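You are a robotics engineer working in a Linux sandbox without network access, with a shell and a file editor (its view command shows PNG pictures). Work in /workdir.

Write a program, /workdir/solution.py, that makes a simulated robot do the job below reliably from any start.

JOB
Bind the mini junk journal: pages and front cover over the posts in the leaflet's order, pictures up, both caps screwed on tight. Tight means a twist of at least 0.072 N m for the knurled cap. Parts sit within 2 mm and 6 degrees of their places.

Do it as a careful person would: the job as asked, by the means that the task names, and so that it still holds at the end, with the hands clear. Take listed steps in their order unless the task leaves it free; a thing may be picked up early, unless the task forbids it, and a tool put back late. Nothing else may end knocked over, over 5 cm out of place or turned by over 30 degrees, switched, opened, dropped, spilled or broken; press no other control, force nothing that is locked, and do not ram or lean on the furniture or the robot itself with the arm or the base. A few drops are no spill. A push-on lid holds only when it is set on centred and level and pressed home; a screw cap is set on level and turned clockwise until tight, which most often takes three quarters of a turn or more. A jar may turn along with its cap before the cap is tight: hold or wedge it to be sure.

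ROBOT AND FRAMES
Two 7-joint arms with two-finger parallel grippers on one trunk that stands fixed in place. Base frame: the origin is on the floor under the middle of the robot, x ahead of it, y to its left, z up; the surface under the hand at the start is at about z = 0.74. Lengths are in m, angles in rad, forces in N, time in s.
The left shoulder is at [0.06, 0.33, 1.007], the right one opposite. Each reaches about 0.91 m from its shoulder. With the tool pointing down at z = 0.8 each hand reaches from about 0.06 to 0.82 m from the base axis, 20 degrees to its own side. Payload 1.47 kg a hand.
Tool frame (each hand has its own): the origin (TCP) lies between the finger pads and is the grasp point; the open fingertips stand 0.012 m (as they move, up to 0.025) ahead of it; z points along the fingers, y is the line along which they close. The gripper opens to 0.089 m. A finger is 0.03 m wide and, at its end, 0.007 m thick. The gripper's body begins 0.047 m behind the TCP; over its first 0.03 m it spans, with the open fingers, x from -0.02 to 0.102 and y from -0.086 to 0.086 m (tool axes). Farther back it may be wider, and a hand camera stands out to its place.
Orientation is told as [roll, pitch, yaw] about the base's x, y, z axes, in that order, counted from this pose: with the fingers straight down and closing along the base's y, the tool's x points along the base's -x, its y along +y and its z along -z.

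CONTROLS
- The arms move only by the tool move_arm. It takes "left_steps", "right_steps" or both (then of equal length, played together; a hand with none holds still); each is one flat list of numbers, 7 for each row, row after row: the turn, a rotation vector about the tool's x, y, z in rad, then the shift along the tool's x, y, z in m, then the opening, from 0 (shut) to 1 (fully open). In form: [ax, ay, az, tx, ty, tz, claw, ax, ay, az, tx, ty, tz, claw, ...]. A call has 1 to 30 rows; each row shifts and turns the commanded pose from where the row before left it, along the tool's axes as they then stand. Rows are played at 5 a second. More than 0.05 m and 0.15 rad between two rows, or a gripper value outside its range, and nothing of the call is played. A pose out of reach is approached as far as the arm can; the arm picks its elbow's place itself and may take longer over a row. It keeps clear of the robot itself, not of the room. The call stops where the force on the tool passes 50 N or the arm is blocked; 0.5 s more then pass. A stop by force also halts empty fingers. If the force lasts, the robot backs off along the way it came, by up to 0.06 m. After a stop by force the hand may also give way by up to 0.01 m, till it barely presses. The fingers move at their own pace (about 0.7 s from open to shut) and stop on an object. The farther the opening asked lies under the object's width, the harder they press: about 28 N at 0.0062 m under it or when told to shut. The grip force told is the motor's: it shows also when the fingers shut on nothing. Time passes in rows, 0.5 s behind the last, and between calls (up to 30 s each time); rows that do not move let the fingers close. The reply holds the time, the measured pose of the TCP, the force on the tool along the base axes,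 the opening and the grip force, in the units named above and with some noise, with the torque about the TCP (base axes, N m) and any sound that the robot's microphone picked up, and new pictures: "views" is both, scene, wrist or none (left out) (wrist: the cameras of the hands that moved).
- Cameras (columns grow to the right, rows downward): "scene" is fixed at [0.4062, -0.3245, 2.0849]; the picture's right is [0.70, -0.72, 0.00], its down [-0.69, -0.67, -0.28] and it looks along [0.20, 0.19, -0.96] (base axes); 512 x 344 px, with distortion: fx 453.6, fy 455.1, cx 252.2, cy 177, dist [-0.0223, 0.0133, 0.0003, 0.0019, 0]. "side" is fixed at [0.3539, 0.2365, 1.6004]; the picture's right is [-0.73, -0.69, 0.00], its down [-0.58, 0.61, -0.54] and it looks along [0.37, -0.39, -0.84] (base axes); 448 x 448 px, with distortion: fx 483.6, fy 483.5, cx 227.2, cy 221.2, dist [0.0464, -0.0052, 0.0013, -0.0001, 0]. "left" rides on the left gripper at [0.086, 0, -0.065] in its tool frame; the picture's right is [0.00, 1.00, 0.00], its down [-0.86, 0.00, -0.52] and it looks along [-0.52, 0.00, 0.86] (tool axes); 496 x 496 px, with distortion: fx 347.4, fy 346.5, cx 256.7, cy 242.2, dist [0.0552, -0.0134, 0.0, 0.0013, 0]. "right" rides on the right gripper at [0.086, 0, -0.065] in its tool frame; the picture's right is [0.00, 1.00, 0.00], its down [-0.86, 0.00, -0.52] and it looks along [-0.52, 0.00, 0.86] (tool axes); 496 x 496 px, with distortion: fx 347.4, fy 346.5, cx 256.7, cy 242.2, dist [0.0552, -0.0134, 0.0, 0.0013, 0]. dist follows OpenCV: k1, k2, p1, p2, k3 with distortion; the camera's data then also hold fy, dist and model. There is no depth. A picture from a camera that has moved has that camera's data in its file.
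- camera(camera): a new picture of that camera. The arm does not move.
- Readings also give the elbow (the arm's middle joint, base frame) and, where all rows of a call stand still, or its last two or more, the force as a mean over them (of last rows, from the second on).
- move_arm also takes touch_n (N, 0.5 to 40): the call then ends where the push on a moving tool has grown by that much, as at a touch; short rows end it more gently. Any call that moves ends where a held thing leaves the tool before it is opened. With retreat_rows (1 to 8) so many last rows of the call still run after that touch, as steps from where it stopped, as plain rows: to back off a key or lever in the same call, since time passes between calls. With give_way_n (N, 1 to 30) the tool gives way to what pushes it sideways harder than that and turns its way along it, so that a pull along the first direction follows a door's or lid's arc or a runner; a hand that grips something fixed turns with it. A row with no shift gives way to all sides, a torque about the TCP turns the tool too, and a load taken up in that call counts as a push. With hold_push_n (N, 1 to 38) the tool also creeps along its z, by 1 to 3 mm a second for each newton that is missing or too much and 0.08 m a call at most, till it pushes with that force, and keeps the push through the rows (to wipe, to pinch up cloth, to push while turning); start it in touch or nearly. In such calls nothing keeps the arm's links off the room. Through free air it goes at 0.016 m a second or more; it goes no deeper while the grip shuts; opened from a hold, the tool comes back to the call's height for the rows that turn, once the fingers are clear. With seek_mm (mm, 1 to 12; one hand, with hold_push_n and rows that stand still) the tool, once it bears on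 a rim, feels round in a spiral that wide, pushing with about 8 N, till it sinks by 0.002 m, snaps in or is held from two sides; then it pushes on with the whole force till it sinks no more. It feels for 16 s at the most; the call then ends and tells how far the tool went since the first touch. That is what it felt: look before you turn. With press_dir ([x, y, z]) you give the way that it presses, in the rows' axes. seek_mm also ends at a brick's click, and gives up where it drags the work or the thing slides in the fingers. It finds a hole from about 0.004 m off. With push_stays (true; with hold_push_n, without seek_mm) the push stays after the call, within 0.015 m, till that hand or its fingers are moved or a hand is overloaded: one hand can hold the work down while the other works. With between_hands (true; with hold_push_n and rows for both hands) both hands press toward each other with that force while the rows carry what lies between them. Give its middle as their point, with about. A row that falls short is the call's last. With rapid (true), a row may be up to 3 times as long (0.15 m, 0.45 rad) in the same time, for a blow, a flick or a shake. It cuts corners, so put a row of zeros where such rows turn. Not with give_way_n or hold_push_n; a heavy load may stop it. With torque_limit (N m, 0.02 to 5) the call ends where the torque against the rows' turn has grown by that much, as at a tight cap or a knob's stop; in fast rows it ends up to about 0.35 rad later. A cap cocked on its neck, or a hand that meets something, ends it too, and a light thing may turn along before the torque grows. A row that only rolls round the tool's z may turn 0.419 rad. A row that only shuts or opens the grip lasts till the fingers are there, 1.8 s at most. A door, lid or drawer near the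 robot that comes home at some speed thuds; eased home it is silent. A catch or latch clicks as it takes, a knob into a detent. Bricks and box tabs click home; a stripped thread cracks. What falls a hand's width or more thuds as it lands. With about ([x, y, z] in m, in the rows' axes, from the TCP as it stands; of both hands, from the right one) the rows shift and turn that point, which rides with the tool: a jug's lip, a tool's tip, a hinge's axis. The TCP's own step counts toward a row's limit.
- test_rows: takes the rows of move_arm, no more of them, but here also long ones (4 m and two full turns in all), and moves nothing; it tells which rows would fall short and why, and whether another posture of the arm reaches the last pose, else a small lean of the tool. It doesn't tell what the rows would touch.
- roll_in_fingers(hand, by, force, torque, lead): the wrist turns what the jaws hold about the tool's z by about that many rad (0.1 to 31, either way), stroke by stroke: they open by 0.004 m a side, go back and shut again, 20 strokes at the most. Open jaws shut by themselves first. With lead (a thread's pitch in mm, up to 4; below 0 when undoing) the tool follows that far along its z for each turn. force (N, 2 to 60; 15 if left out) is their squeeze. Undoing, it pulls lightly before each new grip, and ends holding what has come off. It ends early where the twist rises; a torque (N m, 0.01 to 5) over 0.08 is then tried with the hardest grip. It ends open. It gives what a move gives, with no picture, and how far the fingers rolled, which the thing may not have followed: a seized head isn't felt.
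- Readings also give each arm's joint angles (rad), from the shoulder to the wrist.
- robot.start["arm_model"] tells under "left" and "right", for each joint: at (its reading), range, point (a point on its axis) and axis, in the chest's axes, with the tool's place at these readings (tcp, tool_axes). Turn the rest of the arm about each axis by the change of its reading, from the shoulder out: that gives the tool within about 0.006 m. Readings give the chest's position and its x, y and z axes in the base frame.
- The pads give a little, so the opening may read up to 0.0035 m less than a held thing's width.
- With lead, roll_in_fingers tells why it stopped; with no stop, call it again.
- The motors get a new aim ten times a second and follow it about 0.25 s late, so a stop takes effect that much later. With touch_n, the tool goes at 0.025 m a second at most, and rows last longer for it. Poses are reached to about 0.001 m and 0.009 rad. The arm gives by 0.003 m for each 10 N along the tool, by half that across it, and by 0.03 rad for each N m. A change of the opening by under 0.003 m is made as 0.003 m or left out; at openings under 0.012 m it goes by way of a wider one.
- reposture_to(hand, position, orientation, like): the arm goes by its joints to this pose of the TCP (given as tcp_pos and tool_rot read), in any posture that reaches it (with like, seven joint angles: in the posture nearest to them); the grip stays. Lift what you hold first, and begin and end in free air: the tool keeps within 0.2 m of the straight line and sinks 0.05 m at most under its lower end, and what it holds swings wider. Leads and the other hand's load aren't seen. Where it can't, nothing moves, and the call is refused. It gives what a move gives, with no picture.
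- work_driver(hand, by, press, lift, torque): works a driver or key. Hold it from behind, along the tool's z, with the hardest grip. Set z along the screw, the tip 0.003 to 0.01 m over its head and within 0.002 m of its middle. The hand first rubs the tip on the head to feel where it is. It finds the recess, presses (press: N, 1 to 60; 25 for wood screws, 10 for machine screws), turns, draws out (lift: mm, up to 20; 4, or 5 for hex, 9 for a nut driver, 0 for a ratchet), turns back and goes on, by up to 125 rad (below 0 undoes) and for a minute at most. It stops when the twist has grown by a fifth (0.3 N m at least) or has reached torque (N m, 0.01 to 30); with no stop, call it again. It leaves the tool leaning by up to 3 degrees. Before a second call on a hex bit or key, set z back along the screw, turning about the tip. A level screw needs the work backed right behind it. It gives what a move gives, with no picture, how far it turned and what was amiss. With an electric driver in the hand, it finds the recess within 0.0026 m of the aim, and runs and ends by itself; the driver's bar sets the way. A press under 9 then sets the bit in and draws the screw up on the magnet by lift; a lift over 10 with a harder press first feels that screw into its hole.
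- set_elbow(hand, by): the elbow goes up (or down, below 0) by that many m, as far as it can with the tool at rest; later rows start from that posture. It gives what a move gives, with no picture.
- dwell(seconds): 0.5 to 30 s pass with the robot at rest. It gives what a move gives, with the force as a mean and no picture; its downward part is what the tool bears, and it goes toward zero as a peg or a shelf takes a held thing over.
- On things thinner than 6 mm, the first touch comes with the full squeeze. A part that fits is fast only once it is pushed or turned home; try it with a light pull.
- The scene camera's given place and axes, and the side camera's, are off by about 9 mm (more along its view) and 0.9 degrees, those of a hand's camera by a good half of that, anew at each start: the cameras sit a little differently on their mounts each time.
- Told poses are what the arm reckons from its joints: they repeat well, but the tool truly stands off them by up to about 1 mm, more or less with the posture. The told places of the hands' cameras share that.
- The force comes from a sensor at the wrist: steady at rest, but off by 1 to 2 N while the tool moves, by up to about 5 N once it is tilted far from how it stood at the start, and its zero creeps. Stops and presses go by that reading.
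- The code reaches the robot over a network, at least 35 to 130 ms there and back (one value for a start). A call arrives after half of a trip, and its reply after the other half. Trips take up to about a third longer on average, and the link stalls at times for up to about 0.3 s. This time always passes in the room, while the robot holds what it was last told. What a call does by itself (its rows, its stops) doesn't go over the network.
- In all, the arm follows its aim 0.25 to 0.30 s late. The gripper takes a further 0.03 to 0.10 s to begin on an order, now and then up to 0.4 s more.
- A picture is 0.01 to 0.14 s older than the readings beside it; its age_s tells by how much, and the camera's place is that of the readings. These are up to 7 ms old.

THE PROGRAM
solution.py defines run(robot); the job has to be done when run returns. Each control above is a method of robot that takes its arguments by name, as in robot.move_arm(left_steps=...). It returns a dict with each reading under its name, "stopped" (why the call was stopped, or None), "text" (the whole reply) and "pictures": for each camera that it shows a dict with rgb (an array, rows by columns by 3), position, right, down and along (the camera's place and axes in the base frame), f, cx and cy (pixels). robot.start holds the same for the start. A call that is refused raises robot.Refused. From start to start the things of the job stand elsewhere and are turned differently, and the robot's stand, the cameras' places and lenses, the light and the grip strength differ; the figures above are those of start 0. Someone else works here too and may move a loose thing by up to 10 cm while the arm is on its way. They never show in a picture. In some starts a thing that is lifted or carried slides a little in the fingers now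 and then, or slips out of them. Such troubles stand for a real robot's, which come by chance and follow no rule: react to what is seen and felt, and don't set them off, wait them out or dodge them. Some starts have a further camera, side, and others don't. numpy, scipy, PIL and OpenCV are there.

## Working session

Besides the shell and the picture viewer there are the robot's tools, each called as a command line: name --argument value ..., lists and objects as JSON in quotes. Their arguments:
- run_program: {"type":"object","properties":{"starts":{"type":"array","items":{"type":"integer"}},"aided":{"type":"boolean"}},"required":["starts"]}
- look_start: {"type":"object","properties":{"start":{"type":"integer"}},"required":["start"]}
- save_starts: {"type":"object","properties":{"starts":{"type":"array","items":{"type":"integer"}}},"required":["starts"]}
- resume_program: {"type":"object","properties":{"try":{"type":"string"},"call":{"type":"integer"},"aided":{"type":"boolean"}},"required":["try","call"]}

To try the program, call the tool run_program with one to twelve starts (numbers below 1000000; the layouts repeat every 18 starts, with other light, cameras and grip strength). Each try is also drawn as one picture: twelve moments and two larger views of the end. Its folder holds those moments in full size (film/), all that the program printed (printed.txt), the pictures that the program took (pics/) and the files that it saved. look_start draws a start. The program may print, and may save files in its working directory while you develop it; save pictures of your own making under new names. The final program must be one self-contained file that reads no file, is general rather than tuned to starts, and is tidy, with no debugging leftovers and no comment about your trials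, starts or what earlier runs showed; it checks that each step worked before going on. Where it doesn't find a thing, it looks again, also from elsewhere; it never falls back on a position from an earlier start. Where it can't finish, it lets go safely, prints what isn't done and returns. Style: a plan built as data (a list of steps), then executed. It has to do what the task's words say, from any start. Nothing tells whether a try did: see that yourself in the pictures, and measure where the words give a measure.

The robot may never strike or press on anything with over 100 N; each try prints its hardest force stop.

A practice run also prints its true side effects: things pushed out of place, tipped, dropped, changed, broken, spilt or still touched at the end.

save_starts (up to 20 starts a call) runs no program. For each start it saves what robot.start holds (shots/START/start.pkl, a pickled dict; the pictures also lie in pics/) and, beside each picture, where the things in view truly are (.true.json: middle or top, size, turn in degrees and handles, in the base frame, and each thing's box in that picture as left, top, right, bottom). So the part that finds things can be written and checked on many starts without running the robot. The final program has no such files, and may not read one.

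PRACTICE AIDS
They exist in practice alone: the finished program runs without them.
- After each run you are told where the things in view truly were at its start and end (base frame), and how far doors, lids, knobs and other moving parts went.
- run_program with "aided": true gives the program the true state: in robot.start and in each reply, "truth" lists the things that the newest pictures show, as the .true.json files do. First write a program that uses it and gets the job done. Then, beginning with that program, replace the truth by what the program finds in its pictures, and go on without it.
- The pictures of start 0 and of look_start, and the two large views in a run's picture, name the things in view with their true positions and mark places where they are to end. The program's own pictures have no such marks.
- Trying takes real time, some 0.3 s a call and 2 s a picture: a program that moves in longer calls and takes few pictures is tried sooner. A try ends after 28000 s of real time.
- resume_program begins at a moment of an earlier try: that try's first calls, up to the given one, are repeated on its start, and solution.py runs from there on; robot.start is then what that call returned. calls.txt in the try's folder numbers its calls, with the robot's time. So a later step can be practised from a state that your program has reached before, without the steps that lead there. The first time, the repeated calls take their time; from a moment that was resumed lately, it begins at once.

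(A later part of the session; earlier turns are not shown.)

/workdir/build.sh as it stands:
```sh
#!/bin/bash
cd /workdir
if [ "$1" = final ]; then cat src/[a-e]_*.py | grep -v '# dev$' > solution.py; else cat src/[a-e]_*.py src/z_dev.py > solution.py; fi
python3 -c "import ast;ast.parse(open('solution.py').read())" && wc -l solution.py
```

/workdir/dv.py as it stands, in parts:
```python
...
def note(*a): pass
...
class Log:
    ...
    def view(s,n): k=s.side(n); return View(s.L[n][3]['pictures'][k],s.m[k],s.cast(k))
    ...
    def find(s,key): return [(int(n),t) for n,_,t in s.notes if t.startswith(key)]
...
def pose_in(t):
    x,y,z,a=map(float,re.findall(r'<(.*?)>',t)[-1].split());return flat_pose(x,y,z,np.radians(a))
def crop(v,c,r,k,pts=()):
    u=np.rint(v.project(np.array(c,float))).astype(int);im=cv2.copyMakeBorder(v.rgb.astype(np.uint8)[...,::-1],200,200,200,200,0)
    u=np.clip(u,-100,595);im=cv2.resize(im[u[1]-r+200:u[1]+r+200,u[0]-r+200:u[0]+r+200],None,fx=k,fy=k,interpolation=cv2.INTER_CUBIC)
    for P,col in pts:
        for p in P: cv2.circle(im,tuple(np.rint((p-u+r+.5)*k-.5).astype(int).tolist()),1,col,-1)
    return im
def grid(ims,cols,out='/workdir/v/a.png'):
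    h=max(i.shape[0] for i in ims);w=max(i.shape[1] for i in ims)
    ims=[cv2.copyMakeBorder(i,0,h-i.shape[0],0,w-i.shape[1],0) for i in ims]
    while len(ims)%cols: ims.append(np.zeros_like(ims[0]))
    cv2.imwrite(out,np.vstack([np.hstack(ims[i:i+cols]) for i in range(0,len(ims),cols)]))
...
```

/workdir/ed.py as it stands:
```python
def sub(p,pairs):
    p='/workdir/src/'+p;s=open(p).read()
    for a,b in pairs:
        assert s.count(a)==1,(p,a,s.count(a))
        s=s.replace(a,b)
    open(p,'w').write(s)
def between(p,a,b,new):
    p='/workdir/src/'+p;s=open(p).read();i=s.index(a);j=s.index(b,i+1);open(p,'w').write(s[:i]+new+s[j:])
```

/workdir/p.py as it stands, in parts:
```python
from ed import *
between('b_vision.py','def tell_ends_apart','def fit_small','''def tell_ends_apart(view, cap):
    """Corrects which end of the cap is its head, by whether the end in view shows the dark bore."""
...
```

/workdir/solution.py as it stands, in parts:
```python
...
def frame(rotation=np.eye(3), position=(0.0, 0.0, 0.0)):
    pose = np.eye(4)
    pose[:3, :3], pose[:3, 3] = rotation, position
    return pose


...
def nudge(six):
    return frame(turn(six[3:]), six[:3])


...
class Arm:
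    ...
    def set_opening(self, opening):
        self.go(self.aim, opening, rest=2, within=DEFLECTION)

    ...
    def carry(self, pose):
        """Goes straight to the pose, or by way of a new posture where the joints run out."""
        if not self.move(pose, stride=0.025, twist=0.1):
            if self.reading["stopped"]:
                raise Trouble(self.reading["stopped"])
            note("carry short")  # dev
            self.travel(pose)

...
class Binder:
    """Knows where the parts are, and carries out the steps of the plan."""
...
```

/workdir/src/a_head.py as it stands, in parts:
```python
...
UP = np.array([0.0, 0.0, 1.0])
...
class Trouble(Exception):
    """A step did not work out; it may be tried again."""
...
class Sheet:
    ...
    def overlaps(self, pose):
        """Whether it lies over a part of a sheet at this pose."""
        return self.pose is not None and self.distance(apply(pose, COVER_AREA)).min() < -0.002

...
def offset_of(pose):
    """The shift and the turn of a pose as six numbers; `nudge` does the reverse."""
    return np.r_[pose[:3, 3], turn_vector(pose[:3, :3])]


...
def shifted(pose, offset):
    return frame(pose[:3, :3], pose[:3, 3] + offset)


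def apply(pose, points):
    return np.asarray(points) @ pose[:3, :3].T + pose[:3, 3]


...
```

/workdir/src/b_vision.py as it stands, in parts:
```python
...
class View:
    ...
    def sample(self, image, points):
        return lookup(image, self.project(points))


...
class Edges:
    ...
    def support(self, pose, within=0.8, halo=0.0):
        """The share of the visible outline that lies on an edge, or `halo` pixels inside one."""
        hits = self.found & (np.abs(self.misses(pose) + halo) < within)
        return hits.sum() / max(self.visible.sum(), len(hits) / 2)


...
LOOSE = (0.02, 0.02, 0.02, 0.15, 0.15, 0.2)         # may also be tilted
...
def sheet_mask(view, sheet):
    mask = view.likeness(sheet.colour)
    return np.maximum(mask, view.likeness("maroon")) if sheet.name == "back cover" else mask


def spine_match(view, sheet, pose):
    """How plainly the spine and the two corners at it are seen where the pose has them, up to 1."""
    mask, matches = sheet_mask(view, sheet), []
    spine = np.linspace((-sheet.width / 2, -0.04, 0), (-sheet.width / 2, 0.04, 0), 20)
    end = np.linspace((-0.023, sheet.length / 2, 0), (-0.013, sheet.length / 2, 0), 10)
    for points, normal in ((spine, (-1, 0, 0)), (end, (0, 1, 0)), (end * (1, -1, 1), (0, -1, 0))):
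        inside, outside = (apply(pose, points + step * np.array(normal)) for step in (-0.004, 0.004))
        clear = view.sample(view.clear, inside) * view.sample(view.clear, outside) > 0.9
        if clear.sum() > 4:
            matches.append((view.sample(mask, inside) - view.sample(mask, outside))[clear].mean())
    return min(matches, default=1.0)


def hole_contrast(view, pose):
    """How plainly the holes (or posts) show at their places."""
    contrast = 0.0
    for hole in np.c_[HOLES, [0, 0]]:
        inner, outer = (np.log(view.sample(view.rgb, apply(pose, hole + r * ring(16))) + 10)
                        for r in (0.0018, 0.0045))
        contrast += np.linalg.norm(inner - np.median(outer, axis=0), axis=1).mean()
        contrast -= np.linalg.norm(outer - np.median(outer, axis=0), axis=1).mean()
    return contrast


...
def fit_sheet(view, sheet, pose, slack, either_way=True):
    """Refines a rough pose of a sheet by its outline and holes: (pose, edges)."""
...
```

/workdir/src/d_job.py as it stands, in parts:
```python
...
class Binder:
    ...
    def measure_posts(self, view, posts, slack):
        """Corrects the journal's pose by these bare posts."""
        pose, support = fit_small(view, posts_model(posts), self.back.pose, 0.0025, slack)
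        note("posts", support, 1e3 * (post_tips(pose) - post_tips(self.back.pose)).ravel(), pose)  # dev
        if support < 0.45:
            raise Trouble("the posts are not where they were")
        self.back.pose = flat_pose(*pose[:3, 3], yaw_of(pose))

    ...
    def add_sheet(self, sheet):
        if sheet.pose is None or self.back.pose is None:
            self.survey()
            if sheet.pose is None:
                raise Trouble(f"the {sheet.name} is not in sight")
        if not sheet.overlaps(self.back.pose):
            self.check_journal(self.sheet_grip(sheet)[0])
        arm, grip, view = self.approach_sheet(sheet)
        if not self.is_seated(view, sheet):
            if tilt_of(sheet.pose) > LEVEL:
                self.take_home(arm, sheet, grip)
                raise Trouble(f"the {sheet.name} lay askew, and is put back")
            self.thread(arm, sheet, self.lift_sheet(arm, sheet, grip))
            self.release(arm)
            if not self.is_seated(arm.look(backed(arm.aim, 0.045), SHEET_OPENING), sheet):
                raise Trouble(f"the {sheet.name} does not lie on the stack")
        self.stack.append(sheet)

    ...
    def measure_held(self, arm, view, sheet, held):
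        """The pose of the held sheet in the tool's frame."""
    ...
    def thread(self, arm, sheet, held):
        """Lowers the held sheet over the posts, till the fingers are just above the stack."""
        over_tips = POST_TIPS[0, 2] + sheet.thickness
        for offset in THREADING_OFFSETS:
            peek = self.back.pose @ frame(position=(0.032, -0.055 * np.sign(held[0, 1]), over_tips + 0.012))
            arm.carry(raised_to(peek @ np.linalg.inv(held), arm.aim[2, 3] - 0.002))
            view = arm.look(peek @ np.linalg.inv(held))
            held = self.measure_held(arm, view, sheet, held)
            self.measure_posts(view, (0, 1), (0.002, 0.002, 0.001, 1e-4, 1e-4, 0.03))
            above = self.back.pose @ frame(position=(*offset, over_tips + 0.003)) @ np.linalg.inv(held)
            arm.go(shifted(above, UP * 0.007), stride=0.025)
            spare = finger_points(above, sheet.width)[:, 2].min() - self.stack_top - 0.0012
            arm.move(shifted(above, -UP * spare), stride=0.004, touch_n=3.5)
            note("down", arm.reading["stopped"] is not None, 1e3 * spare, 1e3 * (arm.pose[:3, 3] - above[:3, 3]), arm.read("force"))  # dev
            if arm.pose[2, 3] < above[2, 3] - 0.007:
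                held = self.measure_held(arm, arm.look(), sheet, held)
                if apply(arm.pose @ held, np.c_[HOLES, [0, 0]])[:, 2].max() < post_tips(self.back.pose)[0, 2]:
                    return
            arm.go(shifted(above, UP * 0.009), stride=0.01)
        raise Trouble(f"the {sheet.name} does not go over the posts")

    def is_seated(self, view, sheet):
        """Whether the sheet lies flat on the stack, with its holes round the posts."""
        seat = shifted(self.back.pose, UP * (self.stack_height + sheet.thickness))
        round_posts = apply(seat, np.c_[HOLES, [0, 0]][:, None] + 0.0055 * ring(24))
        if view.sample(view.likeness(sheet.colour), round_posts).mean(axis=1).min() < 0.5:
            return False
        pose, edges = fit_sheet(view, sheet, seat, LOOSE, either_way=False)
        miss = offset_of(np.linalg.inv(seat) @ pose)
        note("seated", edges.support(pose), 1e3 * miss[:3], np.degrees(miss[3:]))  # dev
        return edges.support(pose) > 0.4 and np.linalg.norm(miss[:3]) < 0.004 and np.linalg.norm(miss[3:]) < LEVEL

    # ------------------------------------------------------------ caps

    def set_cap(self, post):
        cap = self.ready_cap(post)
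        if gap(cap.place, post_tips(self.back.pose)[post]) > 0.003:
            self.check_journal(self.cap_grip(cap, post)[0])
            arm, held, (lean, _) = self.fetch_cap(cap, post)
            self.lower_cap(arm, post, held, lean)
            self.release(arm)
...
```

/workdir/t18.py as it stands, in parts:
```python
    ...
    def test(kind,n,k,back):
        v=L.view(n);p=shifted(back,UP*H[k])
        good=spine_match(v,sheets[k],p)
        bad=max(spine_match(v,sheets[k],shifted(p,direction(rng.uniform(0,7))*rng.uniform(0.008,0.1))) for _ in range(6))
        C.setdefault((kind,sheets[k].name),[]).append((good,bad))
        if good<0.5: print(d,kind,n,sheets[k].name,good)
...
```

View /workdir/v/a.png

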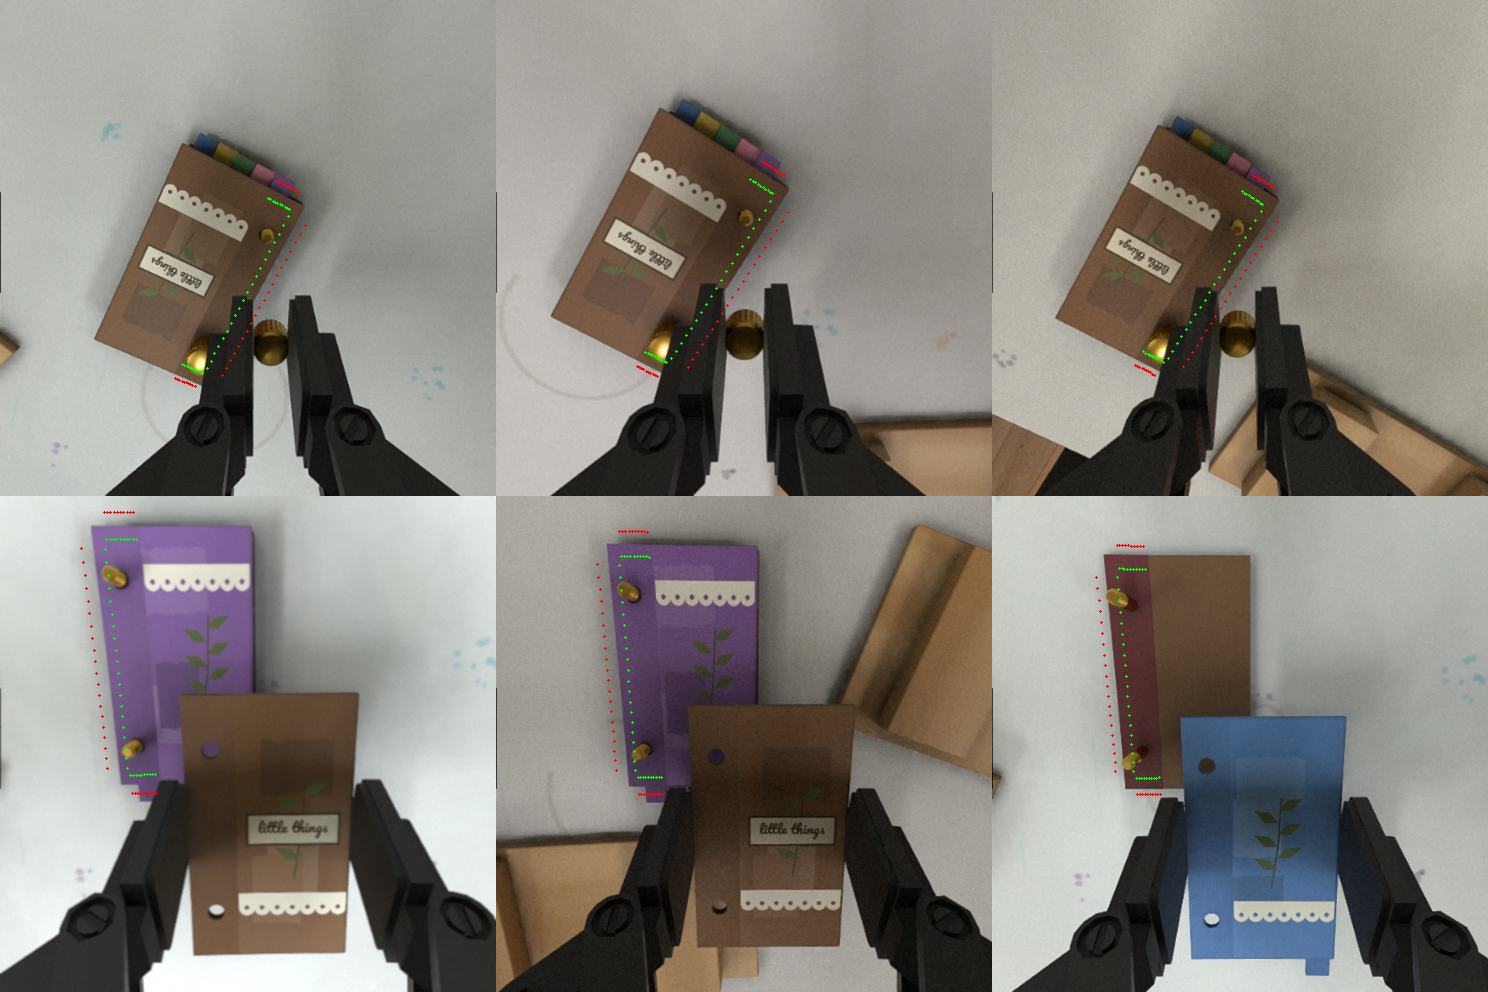

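```bash
cd /workdir; python3 - <<'E'
from ed import *
between('b_vision.py','def spine_match','def hole_contrast','''def corner_shows(view, sheet, pose):
    """Whether the spine, and the end that has no tab, are seen where the pose has them."""
    mask = sheet_mask(view, sheet)
    spine = np.linspace((-sheet.width / 2, -0.04, 0), (-sheet.width / 2, 0.04, 0), 20)
    end = np.linspace((-0.023, sheet.length / 2, 0), (-0.013, sheet.length / 2, 0), 10)
    for points, outward in ((spine, (-0.004, 0, 0)), (end, (0, 0.004, 0))):
        inside, outside = apply(pose, points - outward), apply(pose, points + outward)
        clear = view.sample(view.clear, inside) * view.sample(view.clear, outside) > 0.9
        if clear.any() and (view.sample(mask, inside) - view.sample(mask, outside))[clear].mean() < 0.4:
            return False
    return True


''')
between('d_job.py','    def is_seated','    # ------------------------------------------------------------ caps','''    def is_seated(self, view, sheet):
        """Whether the sheet lies flat and square on the stack."""
        seat = shifted(self.back.pose, UP * (self.stack_height + sheet.thickness))
        pose, edges = fit_sheet(view, sheet, seat, LOOSE, either_way=False)
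        miss = offset_of(np.linalg.inv(seat) @ pose)
        note("seated", edges.support(pose), 1e3 * miss[:3], np.degrees(miss[3:]), corner_shows(view, sheet, seat))  # dev
        return (corner_shows(view, sheet, seat) and edges.support(pose) > 0.4
                and np.linalg.norm(miss[:3]) < 0.007 and np.linalg.norm(miss[3:]) < 0.125)

''')
sub('d_job.py',[('''        if not self.is_seated(view, sheet):
            if tilt''','''        if not (sheet.overlaps(self.back.pose) and self.is_seated(view, sheet)):
            if tilt'''),
('''            held = self.measure_held(arm, view, sheet, held)
            self.measure_posts(view, (0, 1)''','''            held = self.measure_held(arm, view, sheet, held)
            if not corner_shows(view, self.stack[-1], shifted(self.back.pose, UP * self.stack_height)):
                self.back.pose = None
                raise Trouble("the journal is not where it was")
            self.measure_posts(view, (0, 1)''')])
E
sed -i 's/good=spine_match(v,sheets\[k\],p)/good=float(corner_shows(v,sheets[k],p))/; s/bad=max(spine_match(v,sheets\[k\],shifted(p,direction(rng.uniform(0,7))\*rng.uniform(0.008,0.1))) for _ in range(6))/bad=float(any(corner_shows(v,sheets[k],shifted(p,direction(rng.uniform(0,7))*rng.uniform(0.008,0.03))) for _ in range(6)))/' t18.py; python3 t18.py | grep -v "front cover 0.0"
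```

```text
('peek', 'back cover') 30 [1. 1. 1.] [0. 1. 1.]
('peek', 'blue page') 29 [1. 1. 1.] [1. 1. 1.]
('peek', 'yellow page') 30 [1. 1. 1.] [1. 1. 1.]
('peek', 'green page') 39 [1. 1. 1.] [0. 1. 1.]
('peek', 'pink page') 32 [1. 1. 1.] [0.5 1.  1. ]
('peek', 'purple page') 40 [1. 1. 1.] [1. 1. 1.]
('peek', 'front cover') 97 [0. 1. 1.] [0. 1. 1.]
('seat', 'blue page') 27 [1. 1. 1.] [0. 0. 1.]
('seat', 'yellow page') 27 [1. 1. 1.] [0. 0. 0.]
('seat', 'green page') 27 [1. 1. 1.] [0.  0.7 1. ]
('seat', 'pink page') 27 [1. 1. 1.] [0.  0.7 1. ]
('seat', 'purple page') 27 [1. 1. 1.] [0. 0. 0.]
('seat', 'front cover') 27 [1. 1. 1.] [0.  0.7 1. ]
```

```bash
cd /workdir; python3 - <<'E'
from ed import *
between('b_vision.py','    for points, outward in ((spine','def hole_contrast','''    return all(np.mean(view.sample(mask, apply(pose, points - outward))
                       - view.sample(mask, apply(pose, points + outward))) > 0.4
               for points, outward in ((spine, (-0.004, 0, 0)), (end, (0, 0.004, 0))))


''')
E
python3 t18.py | grep -v "peek.*front cover 0.0"; sed -i 's/> 0.4$/> 0.65/' src/b_vision.py; python3 t18.py | grep -v "peek.*front cover 0.0" | grep -c runs/;  sed -i 's/> 0.65$/> 0.4/' src/b_vision.py; grep -n "> 0.4$\|> 0.65$" src/b_vision.py
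```

```text
('peek', 'back cover') 30 [1. 1. 1.] [0.   0.55 1.  ]
('peek', 'blue page') 29 [1. 1. 1.] [0.  0.6 1. ]
('peek', 'yellow page') 30 [1. 1. 1.] [0. 0. 0.]
('peek', 'green page') 39 [1. 1. 1.] [0.  0.1 1. ]
('peek', 'pink page') 32 [1. 1. 1.] [0. 1. 1.]
('peek', 'purple page') 40 [1. 1. 1.] [0. 1. 1.]
('peek', 'front cover') 97 [0. 0. 1.] [0. 0. 1.]
('seat', 'blue page') 27 [1. 1. 1.] [0. 1. 1.]
('seat', 'yellow page') 27 [1. 1. 1.] [0. 0. 0.]
('seat', 'green page') 27 [1. 1. 1.] [0.  0.7 1. ]
('seat', 'pink page') 27 [1. 1. 1.] [0. 1. 1.]
('seat', 'purple page') 27 [1. 1. 1.] [0. 0. 1.]
('seat', 'front cover') 27 [1. 1. 1.] [0. 1. 1.]
0
322:                       - view.sample(mask, apply(pose, points + outward))) > 0.4
```

```bash
cd /workdir; sed -i 's/points + outward))) > 0.4$/points + outward))) > 0.55/' src/b_vision.py; cat > stress_page.py <<'E'


_thread=Binder.thread; _prng=[]; _done=set()
def _thread2(self,arm,sheet,held):
    if not _prng: _prng.append(np.random.default_rng(int(abs(self.back.pose[0,3])*1e7)))
    if sheet.name not in _done:
        _done.add(sheet.name)
        if _prng[0].random()<0.7:
            peek=self.back.pose@frame(position=(0.032,-0.055*np.sign(held[0,1]),0.035))@np.linalg.inv(held)
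            share=_prng[0].choice([0,0.15,0.4,0.7,1.0,1.5,2.0])
            arm.carry(arm.aim@nudge(offset_of(np.linalg.inv(arm.aim)@peek)*min(share,1)))
            if share>1:
                above=self.back.pose@frame(position=(0,0,0.033))@np.linalg.inv(held)
                arm.carry(arm.aim@nudge(offset_of(np.linalg.inv(arm.aim)@above)*(share-1)))
            arm.set_opening(0.066); self.taken=None
            raise Trouble("TEST drop %.2f"%share)
    return _thread(self,arm,sheet,held)
Binder.thread=_thread2
_old_print=_print
_print=lambda *a: None if "TEST" in str(a) else _old_print(str(a[0])[:110])
_binding=binding
binding=lambda b:_binding(b)[:7]
E
./build.sh; cat stress_page.py >> solution.py
```

```text
1702 solution.py
```

run_program --starts '[100,101,102,104,105,107]' --aided true

```text
start 100: the program ran to its end; ended at 914 s after 544 calls; force stops 0; side effects: none; picture: runs/034_start100/film.png
truly, at the start (base frame, m): back cover middle [0.751, -0.153, 0.752], turned -88.0 degrees; blue journal page middle [0.655, -0.427, 0.759], turned -107.0 degrees; yellow journal page middle [0.591, 0.034, 0.759], turned -118.0 degrees; green journal page middle [0.627, -0.518, 0.759], turned -107.0 degrees; pink journal page middle [0.681, 0.201, 0.759], turned -118.0 degrees; purple journal page middle [0.683, -0.336, 0.759], turned -107.0 degrees; front cover middle [0.639, 0.116, 0.759], turned -118.0 degrees; knurled cap middle [0.742, -0.083, 0.747], turned 159.0 degrees; knurled cap middle [0.782, -0.297, 0.747], turned -50.0 degrees; drying board middle [0.659, -0.428, 0.749], turned -107.0 degrees; drying board middle [0.639, 0.116, 0.749], turned -118.0 degrees; leaflet middle [0.979, -0.167, 0.873], turned -105.0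 degrees
truly, at the end (base frame, m): back cover middle [0.668, -0.124, 0.752], turned -90.0 degrees; blue journal page middle [0.664, -0.124, 0.744], turned -91.0 degrees; yellow journal page middle [0.664, -0.124, 0.746], turned -90.0 degrees; green journal page middle [0.664, -0.124, 0.748], turned -91.0 degrees; pink journal page middle [0.664, -0.123, 0.75], turned -90.0 degrees; purple journal page middle [0.737, -0.448, 0.753], turned 117.0 degrees; front cover middle [0.646, 0.117, 0.759], turned -117.0 degrees; knurled cap middle [0.742, -0.083, 0.747], turned 159.0 degrees; knurled cap middle [0.782, -0.297, 0.747], turned -50.0 degrees; drying board middle [0.673, -0.437, 0.749], turned -107.0 degrees; leaflet middle [0.979, -0.167, 0.873], turned -105.0 degrees; notebook middle [1.05, -0.68, 0.746], turned -10.0 degrees
put the yellow page over the posts: the yellow page lay askew, and is put back
put the green page over the posts: the green page is not between the fingers
put the green page over the posts: the green page is not between the fingers
put the green page over the posts: the green page is not between the fingers
put the green page over the posts: stopped in row 3 (right hand): the held thing left the tool; the commanded 
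put the green page over the posts: stopped in row 3 (right hand): the held thing left the tool; the commanded 
put the green page over the posts: the green page lay askew, and is put back
put the pink page over the posts: the fingers met something on their way to the pink page
put the pink page over the posts: the fingers met something on their way to the pink page
put the pink page over the posts: the fingers met something on their way to the pink page
put the pink page over the posts: the fingers met something on their way to the pink page
put the purple page over the posts: the purple page is out of reach
put the purple page over the posts: the purple page is out of reach
put the purple page over the posts: the purple page is out of reach
put the purple page over the posts: the purple page is out of reach
put the purple page over the posts: the purple page is out of reach
put the purple page over the posts: the purple page is out of reach
put the purple page over the posts: the purple page is out of reach
put the purple page over the posts: the purple page is out of reach
put the purple page over the posts: the purple page is out of reach
put the purple page over the posts: the purple page is out of reach
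put the purple page over the posts: the purple page is out of reach
put the purple page over the posts: the purple page is out of reach
Not done: put the purple page over the posts; put the front cover over the posts.

start 101: the program ran to its end; ended at 801 s after 477 calls; force stops 0; side effects: none; picture: runs/034_start101/film.png
truly, at the start (base frame, m): back cover middle [0.723, -0.074, 0.752], turned -132.0 degrees; blue journal page middle [0.649, -0.286, 0.759], turned -72.0 degrees; yellow journal page middle [0.661, 0.077, 0.759], turned -87.0 degrees; green journal page middle [0.678, -0.376, 0.759], turned -72.0 degrees; pink journal page middle [0.652, 0.267, 0.759], turned -87.0 degrees; purple journal page middle [0.621, -0.195, 0.759], turned -72.0 degrees; front cover middle [0.66, 0.172, 0.759], turned -87.0 degrees; knurled cap middle [0.765, 0.075, 0.747], turned 157.0 degrees; knurled cap middle [0.762, -0.224, 0.747], turned 157.0 degrees; drying board middle [0.66, 0.172, 0.749], turned -87.0 degrees; drying board middle [0.653, -0.284, 0.749], turned -72.0 degrees
truly, at the end (base frame, m): back cover middle [0.675, -0.067, 0.752], turned -90.0 degrees; blue journal page middle [0.671, -0.067, 0.744], turned -90.0 degrees; yellow journal page middle [0.671, -0.067, 0.746], turned -90.0 degrees; green journal page middle [0.671, -0.067, 0.748], turned -90.0 degrees; pink journal page middle [0.671, -0.067, 0.75], turned -90.0 degrees; purple journal page middle [0.671, -0.067, 0.752], turned -90.0 degrees; front cover middle [0.675, -0.067, 0.754], turned -90.0 degrees; knurled cap middle [0.765, 0.075, 0.747], turned 157.0 degrees; knurled cap middle [0.762, -0.224, 0.747], turned 157.0 degrees; drying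 board middle [0.653, -0.284, 0.749], turned -72.0 degrees; drying board middle [0.667, 0.165, 0.749], turned -85.0 degrees; leaflet middle [0.988, -0.185, 0.873], turned -106.0 degrees
put the yellow page over the posts: the yellow page lay askew, and is put back
put the green page over the posts: stopped in row 3 (right hand): the held thing left the tool; the commanded 
put the green page over the posts: stopped in row 3 (right hand): the held thing left the tool; the commanded 
put the green page over the posts: stopped in row 3 (right hand): the held thing left the tool; the commanded 
put the green page over the posts: the green page lay askew, and is put back
put the pink page over the posts: the pink page is not between the fingers
put the pink page over the posts: the pink page is not between the fingers
The journal is bound.

start 102: the program ran to its end; ended at 647 s after 331 calls; force stops 0; side effects: none; picture: runs/034_start102/film.png
truly, at the start (base frame, m): back cover middle [0.653, -0.075, 0.752], turned 81.0 degrees; blue journal page middle [0.623, -0.368, 0.759], turned -66.0 degrees; yellow journal page middle [0.685, 0.042, 0.759], turned -64.0 degrees; green journal page middle [0.661, -0.455, 0.759], turned -66.0 degrees; pink journal page middle [0.6, 0.213, 0.759], turned -64.0 degrees; purple journal page middle [0.585, -0.281, 0.759], turned -66.0 degrees; front cover middle [0.646, 0.129, 0.759], turned -64.0 degrees; knurled cap middle [0.747, -0.074, 0.747], turned -123.0 degrees; knurled cap middle [0.758, -0.231, 0.747], turned -56.0 degrees; drying board middle [0.626, -0.366, 0.749], turned -66.0 degrees; drying board middle [0.646, 0.129, 0.749], turned -64.0 degrees
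truly, at the end (base frame, m): back cover middle [0.656, -0.076, 0.752], turned -89.0 degrees; blue journal page middle [0.615, -0.313, 0.754], turned -62.0 degrees; yellow journal page middle [0.685, 0.042, 0.759], turned -64.0 degrees; green journal page middle [0.665, -0.435, 0.759], turned -62.0 degrees; pink journal page middle [0.6, 0.213, 0.759], turned -64.0 degrees; purple journal page middle [0.584, -0.276, 0.759], turned -62.0 degrees; front cover middle [0.646, 0.129, 0.759], turned -64.0 degrees; knurled cap middle [0.747, -0.074, 0.747], turned -123.0 degrees; knurled cap middle [0.758, -0.231, 0.747], turned -56.0 degrees; drying board middle [0.624, -0.349, 0.749], turned -62.0 degrees; drying board middle [0.646, 0.129, 0.749], turned -64.0 degrees; leaflet middle [0.976, -0.016, 0.873], turned -107.0 degrees
put the blue page over the posts: the fingers met something on their way to the blue page
put the blue page over the posts: the fingers met something on their way to the blue page
put the blue page over the posts: the fingers met something on their way to the blue page
put the blue page over the posts: the fingers met something on their way to the blue page
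put the blue page over the posts: the fingers met something on their way to the blue page
put the blue page over the posts: the right arm fell short of a pose
put the blue page over the posts: the right arm fell short of a pose
put the blue page over the posts: the fingers met something on their way to the blue page
put the blue page over the posts: the fingers met something on their way to the blue page
put the blue page over the posts: the fingers met something on their way to the blue page
put the blue page over the posts: the right arm fell short of a pose
Not done: put the blue page over the posts; put the yellow page over the posts; put the green page over the po

start 104: the program ran to its end; ended at 701 s after 393 calls; force stops 0; side effects: none; picture: runs/034_start104/film.png
truly, at the start (base frame, m): back cover middle [0.721, -0.06, 0.752], turned -97.0 degrees; blue journal page middle [0.617, -0.255, 0.759], turned -63.0 degrees; yellow journal page middle [0.551, 0.079, 0.759], turned -105.0 degrees; green journal page middle [0.66, -0.34, 0.759], turned -63.0 degrees; pink journal page middle [0.599, 0.263, 0.759], turned -105.0 degrees; purple journal page middle [0.575, -0.17, 0.759], turned -63.0 degrees; front cover middle [0.578, 0.17, 0.759], turned -105.0 degrees; knurled cap middle [0.761, 0.066, 0.747], turned -160.0 degrees; knurled cap middle [0.765, -0.254, 0.747], turned 9.0 degrees; drying board middle [0.578, 0.17, 0.749], turned -105.0 degrees; drying board middle [0.621, -0.253, 0.749], turned -63.0 degrees
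truly, at the end (base frame, m): back cover middle [0.68, 0.079, 0.752], turned -82.0 degrees; blue journal page middle [0.622, -0.221, 0.755], turned -64.0 degrees; yellow journal page middle [0.551, 0.079, 0.759], turned -105.0 degrees; green journal page middle [0.672, -0.338, 0.759], turned -64.0 degrees; pink journal page middle [0.599, 0.263, 0.759], turned -105.0 degrees; purple journal page middle [0.584, -0.16, 0.759], turned -67.0 degrees; front cover middle [0.578, 0.17, 0.759], turned -105.0 degrees; knurled cap middle [0.761, 0.066, 0.747], turned -160.0 degrees; knurled cap middle [0.765, -0.254, 0.747], turned 9.0 degrees; drying board middle [0.633, -0.251, 0.749], turned -64.0 degrees; leaflet middle [0.948, -0.049, 0.873], turned -97.0 degrees; drying board middle [0.578, 0.17, 0.749], turned -105.0 degrees
put the blue page over the posts: the fingers met something on their way to the blue page
put the blue page over the posts: the fingers met something on their way to the blue page
put the blue page over the posts: the fingers met something on their way to the blue page
put the blue page over the posts: the fingers met something on their way to the blue page
put the blue page over the posts: the fingers met something on their way to the blue page
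put the blue page over the posts: the fingers met something on their way to the blue page
put the blue page over the posts: the fingers met something on their way to the blue page
put the blue page over the posts: the fingers met something on their way to the blue page
put the blue page over the posts: the fingers met something on their way to the blue page
put the blue page over the posts: the fingers met something on their way to the blue page
put the blue page over the posts: the fingers met something on their way to the blue page
Not done: put the blue page over the posts; put the yellow page over the posts; put the green page over the po

start 105: the program ran to its end; ended at 709 s after 374 calls; force stops 0; side effects: none; picture: runs/034_start105/film.png
truly, at the start (base frame, m): back cover middle [0.705, -0.191, 0.752], turned -113.0 degrees; blue journal page middle [0.639, -0.393, 0.759], turned -72.0 degrees; yellow journal page middle [0.666, -0.048, 0.759], turned -88.0 degrees; green journal page middle [0.667, -0.483, 0.759], turned -72.0 degrees; pink journal page middle [0.659, 0.142, 0.759], turned -88.0 degrees; purple journal page middle [0.61, -0.302, 0.759], turned -72.0 degrees; front cover middle [0.666, 0.047, 0.759], turned -88.0 degrees; knurled cap middle [0.787, -0.02, 0.747], turned -158.0 degrees; knurled cap middle [0.817, -0.247, 0.747], turned -115.0 degrees; drying board middle [0.666, 0.047, 0.749], turned -88.0 degrees; drying board middle [0.642, -0.392, 0.749], turned -72.0 degrees
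truly, at the end (base frame, m): back cover middle [0.672, -0.481, 0.77], turned -73.0 degrees; blue journal page middle [0.668, -0.483, 0.762], turned -73.0 degrees; yellow journal page middle [0.668, -0.483, 0.764], turned -73.0 degrees; green journal page middle [0.668, -0.482, 0.774], turned -73.0 degrees; pink journal page middle [0.659, 0.142, 0.759], turned -88.0 degrees; purple journal page middle [0.625, -0.311, 0.759], turned -72.0 degrees; front cover middle [0.666, 0.047, 0.759], turned -88.0 degrees; knurled cap middle [0.787, -0.02, 0.747], turned -158.0 degrees; knurled cap middle [0.817, -0.247, 0.747], turned -115.0 degrees; drying board middle [0.666, 0.047, 0.749], turned -88.0 degrees; drying board middle [0.653, -0.395, 0.749], turned -74.0 degrees
put the blue page over the posts: the fingers met something on their way to the blue page
put the blue page over the posts: the fingers met something on their way to the blue page
put the blue page over the posts: the fingers met something on their way to the blue page
put the blue page over the posts: the fingers met something on their way to the blue page
put the blue page over the posts: the fingers met something on their way to the blue page
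put the green page over the posts: the green page lay askew, and is put back
put the green page over the posts: the back cover is not in sight
put the green page over the posts: the back cover is not in sight
put the green page over the posts: the back cover is not in sight
put the green page over the posts: the back cover is not in sight
put the green page over the posts: the back cover is not in sight
put the green page over the posts: the back cover is not in sight
put the green page over the posts: the back cover is not in sight
put the green page over the posts: the back cover is not in sight
put the green page over the posts: the back cover is not in sight
put the green page over the posts: the back cover is not in sight
Not done: put the green page over the posts; put the pink page over the posts; put the purple page over the po

start 107: the program ran to its end; ended at 677 s after 367 calls; force stops 0; side effects: none; picture: runs/034_start107/film.png
truly, at the start (base frame, m): back cover middle [0.729, -0.228, 0.752], turned -83.0 degrees; blue journal page middle [0.727, -0.466, 0.759], turned -100.0 degrees; yellow journal page middle [0.66, -0.066, 0.759], turned -94.0 degrees; green journal page middle [0.711, -0.559, 0.759], turned -100.0 degrees; pink journal page middle [0.674, 0.124, 0.759], turned -94.0 degrees; purple journal page middle [0.743, -0.372, 0.759], turned -100.0 degrees; front cover middle [0.67, 0.029, 0.759], turned -94.0 degrees; knurled cap middle [0.859, -0.071, 0.747], turned -176.0 degrees; knurled cap middle [0.827, -0.39, 0.747], turned 156.0 degrees; drying board middle [0.67, 0.029, 0.749], turned -94.0 degrees
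truly, at the end (base frame, m): back cover middle [0.643, -0.159, 0.752], turned -90.0 degrees; blue journal page middle [0.64, -0.159, 0.744], turned -91.0 degrees; yellow journal page middle [0.64, -0.159, 0.746], turned -90.0 degrees; green journal page middle [0.752, -0.515, 0.747], turned -92.0 degrees; pink journal page middle [0.674, 0.124, 0.759], turned -94.0 degrees; purple journal page middle [0.782, -0.375, 0.759], turned -90.0 degrees; front cover middle [0.67, 0.029, 0.759], turned -94.0 degrees; knurled cap middle [0.859, -0.071, 0.747], turned -176.0 degrees; knurled cap middle [0.832, -0.389, 0.747], turned 156.0 degrees; drying board middle [0.785, -0.47, 0.749], turned -90.0 degrees; notebook middle [1.1, -0.73, 0.746], turned -10.0 degrees
put the green page over the posts: the fingers met something on their way to the green page
put the green page over the posts: the fingers met something on their way to the green page
put the green page over the posts: the fingers met something on their way to the green page
put the green page over the posts: the fingers met something on their way to the green page
put the green page over the posts: the fingers met something on their way to the green page
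put the green page over the posts: the fingers met something on their way to the green page
put the green page over the posts: the fingers met something on their way to the green page
put the green page over the posts: the fingers met something on their way to the green page
put the green page over the posts: the fingers met something on their way to the green page
put the green page over the posts: the fingers met something on their way to the green page
put the green page over the posts: the fingers met something on their way to the green page
Not done: put the green page over the posts; put the pink page over the posts; put the purple page over the po
```

```bash
cd /workdir; cat > t20.py <<'E'
from dv import *
ims=[]
for s in sys.argv[2:]:
    L=Log(f'{sys.argv[1]}_start{s}')
    for n,t in L.find('!! '):
        if 'TEST' not in t: continue
        col=t.split()[3]
        nx=[(m,x) for m,x in L.find('locate '+col) if m>n]
        if not nx: continue
        m=nx[0][0];x=[x for k,x in nx if k==m][-1]
        v=L.view(m);p=pose_in(x)[:3,3]
        out=[y for k,y in L.find('!! ')+L.find('seated') if k>m]; out=sorted([(k,y) for k,y in L.find('!! ')+L.find('seated') if k>=m])[0][1]
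        im=crop(v,p,190,0.73)
        cv2.putText(im,f'{s} {m} {t[-4:]} '+' '.join(x.split()[3:6]),(2,14),0,0.42,(0,0,255),1);cv2.putText(im,out.split(': ')[-1][:36],(2,30),0,0.42,(0,0,255),1); ims.append(im)
grid(ims,5)
E
python3 t20.py 034 100 101 102 104 105 107
```

```text
(no output)
```

View /workdir/v/a.png

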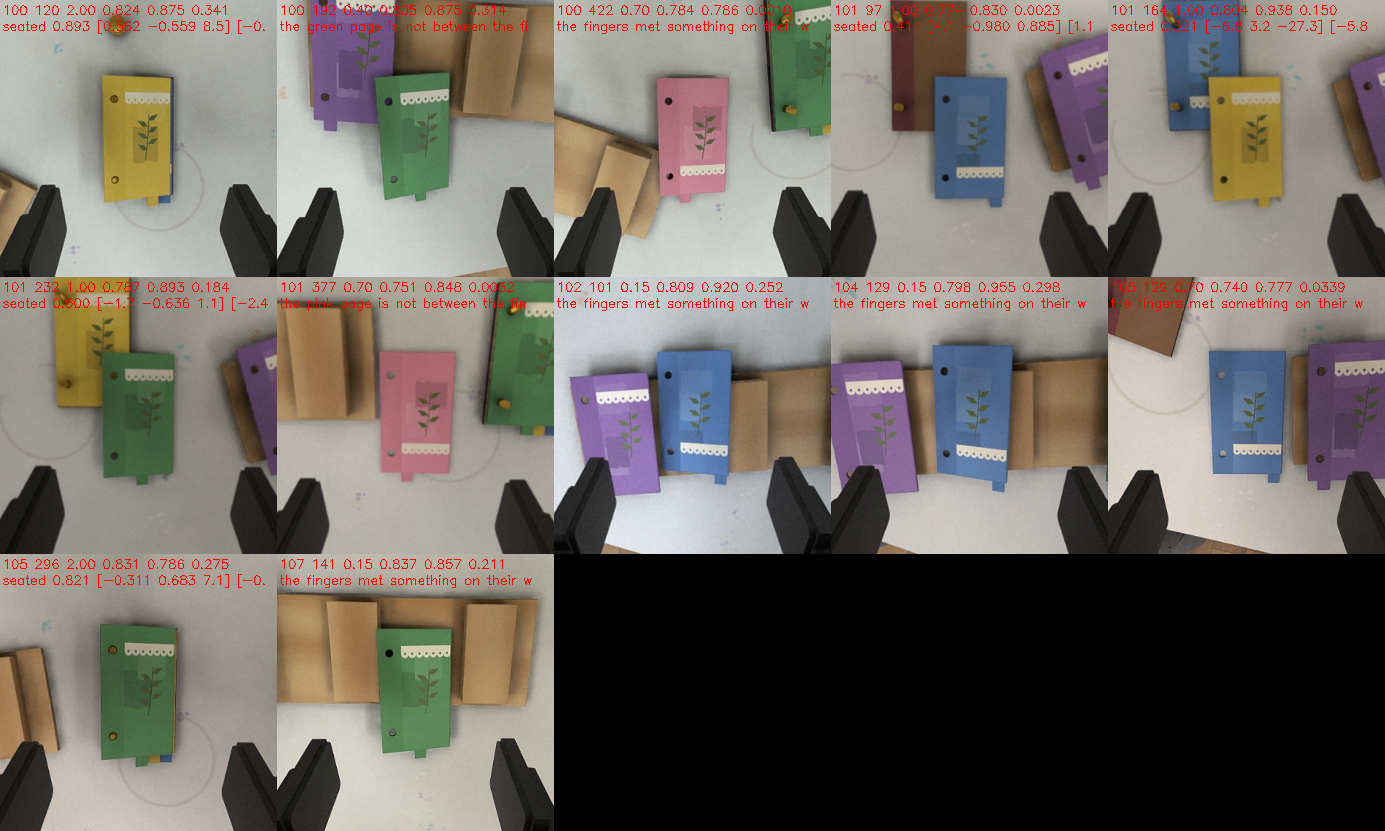

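```bash
cd /workdir; for d in runs/019_* runs/02[0-9]_* runs/033_*; do [ -f $d/notes.txt ] || continue; echo -n "$(basename $d) slips=$(grep '!! ' $d/notes.txt | grep -c 'left the tool\|not between\|shifted')  page: "; grep -h "s held [01]" $d/notes.txt | sed 's/[][]//g' | awk '{d=sqrt($5*$5+$6*$6+$7*$7); r=sqrt($8*$8+$9*$9+$10*$10); if(d>m)m=d; if(r>q)q=r} END{printf "%.1f mm %.1f deg", m,q}'; echo -n "  cap: ";  grep -h "held cap" $d/notes.txt | sed 's/[][]//g' | awk '{d=sqrt($6*$6+$7*$7+$8*$8); if(d>m)m=d} END{printf "%.1f\n", m}'; done; grep -h "left the tool" runs/0[12]*/notes.txt | grep '!!' | cut -c1-110
```

```text
019_start10 slips=0  page: 1.3 mm 1.5 deg  cap: 1.2
019_start11 slips=0  page: 1.3 mm 1.9 deg  cap: 0.6
019_start12 slips=0  page: 3.4 mm 2.4 deg  cap: 1.4
019_start15 slips=4  page: 5.4 mm 2.2 deg  cap: 1.1
019_start16 slips=0  page: 1.2 mm 1.5 deg  cap: 1.0
019_start19 slips=0  page: 1.5 mm 1.6 deg  cap: 1.0
019_start20 slips=0  page: 2.4 mm 2.6 deg  cap: 0.5
019_start21 slips=0  page: 1.1 mm 3.4 deg  cap: 0.1
020_start15 slips=0  page: 0.0 mm 0.0 deg  cap: 0.0
021_start16 slips=0  page: 0.0 mm 0.0 deg  cap: 0.0
022_start9 slips=0  page: 0.0 mm 0.0 deg  cap: 0.6
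023_start16 slips=0  page: 0.0 mm 0.0 deg  cap: 0.0
024_start16 slips=0  page: 0.0 mm 0.0 deg  cap: 0.0
025_start16 slips=0  page: 0.0 mm 0.0 deg  cap: 0.0
026_start100 slips=0  page: 1.2 mm 1.3 deg  cap: 1.4
026_start101 slips=1  page: 1.9 mm 2.2 deg  cap: 0.8
026_start102 slips=0  page: 1.5 mm 1.8 deg  cap: 0.5
026_start103 slips=3  page: 1.7 mm 2.3 deg  cap: 0.0
026_start104 slips=0  page: 1.2 mm 1.8 deg  cap: 0.5
026_start105 slips=1  page: 1.4 mm 2.1 deg  cap: 0.9
026_start106 slips=0  page: 0.0 mm 0.0 deg  cap: 0.0
026_start107 slips=0  page: 4.2 mm 1.7 deg  cap: 0.6
026_start108 slips=1  page: 1.9 mm 3.1 deg  cap: 0.8
026_start109 slips=0  page: 1.2 mm 2.9 deg  cap: 0.4
026_start110 slips=0  page: 0.7 mm 1.5 deg  cap: 0.3
026_start111 slips=0  page: 1.3 mm 2.3 deg  cap: 1.0
033_start103 slips=0  page: 1.3 mm 2.7 deg  cap: 1.1
033_start106 slips=0  page: 1.4 mm 1.5 deg  cap: 0.6
033_start111 slips=0  page: 1.0 mm 2.1 deg  cap: 0.8
033_start201 slips=1  page: 4.8 mm 7.2 deg  cap: 0.0
033_start234 slips=0  page: 1.1 mm 1.6 deg  cap: 0.8
033_start255 slips=0  page: 1.3 mm 1.9 deg  cap: 1.2
033_start257 slips=0  page: 2.5 mm 1.8 deg  cap: 0.4
033_start8 slips=2  page: 3.1 mm 2.7 deg  cap: 1.0
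215 369s !! set the first cap on its post: stopped in row 4 (right hand): the held thing left the tool; the co
248 437s !! set the first cap on its post: stopped in row 6 (right hand): the held thing left the tool; the co
225 400s !! set the first cap on its post: stopped in row 4 (right hand): the held thing left the tool; the co
319 567s !! set the first cap on its post: stopped in row 4 (right hand): the held thing left the tool; the co
222 382s !! set the first cap on its post: stopped in row 4 (right hand): the held thing left the tool; the co
326 614s !! turn the journal round: stopped in row 11 (right hand): the held thing left the tool; the commande
```

```bash
cd /workdir; for r in 019_start15 026_start107 033_start201 033_start8 019_start12 033_start257 026_start103 019_start20; do echo "== $r"; grep -h "s held [01]" runs/$r/notes.txt | sed 's/[][]//g' | awk '{d=sqrt($5*$5+$6*$6+$7*$7); r=sqrt($8*$8+$9*$9+$10*$10); if(d>1.6||r>3) print}'; done
```

```text
== 019_start15
159 290s held 0.795 0.0642 0.0484 -2.7 -2.2 -0.312 -0.103
183 328s held 0.694 -0.0638 0.176 -5.4 -0.322 -0.0659 0.142
== 026_start107
134 255s held 0.800 0.245 0.777 -4.1 -1.4 -0.569 -0.492
173 319s held 0.792 0.0489 0.0707 -2.6 -1.0 -0.368 -0.0066
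== 033_start201
131 223s held 0.710 -0.414 0.890 -1.3 -2.4 -0.323 0.404
191 314s held 0.764 0.137 -0.144 -4.8 -7.1 -1.4 -0.0708
== 033_start8
86 168s held 0.768 0.696 -0.101 1.5 -0.0859 -0.701 0.0296
126 226s held 0.750 0.945 0.564 1.4 -0.159 -1.7 -0.0185
146 258s held 0.750 0.758 0.0807 -3.0 -2.7 0.418 -0.150
166 288s held 0.750 1.0 0.508 1.6 -0.100 -2.1 -0.209
== 019_start12
109 199s held 0.723 -0.328 -0.214 -3.4 2.1 1.1 0.0596
== 033_start257
130 241s held 0.725 0.0556 -0.639 2.4 0.149 1.8 0.391
177 314s held 0.696 0.176 0.214 1.7 0.0561 1.5 0.333
== 026_start103
88 174s held 0.789 -0.639 0.293 1.6 -0.0440 2.3 0.106
== 019_start20
106 191s held 0.804 0.0346 0.473 -2.4 -2.6 -0.166 0.211
```

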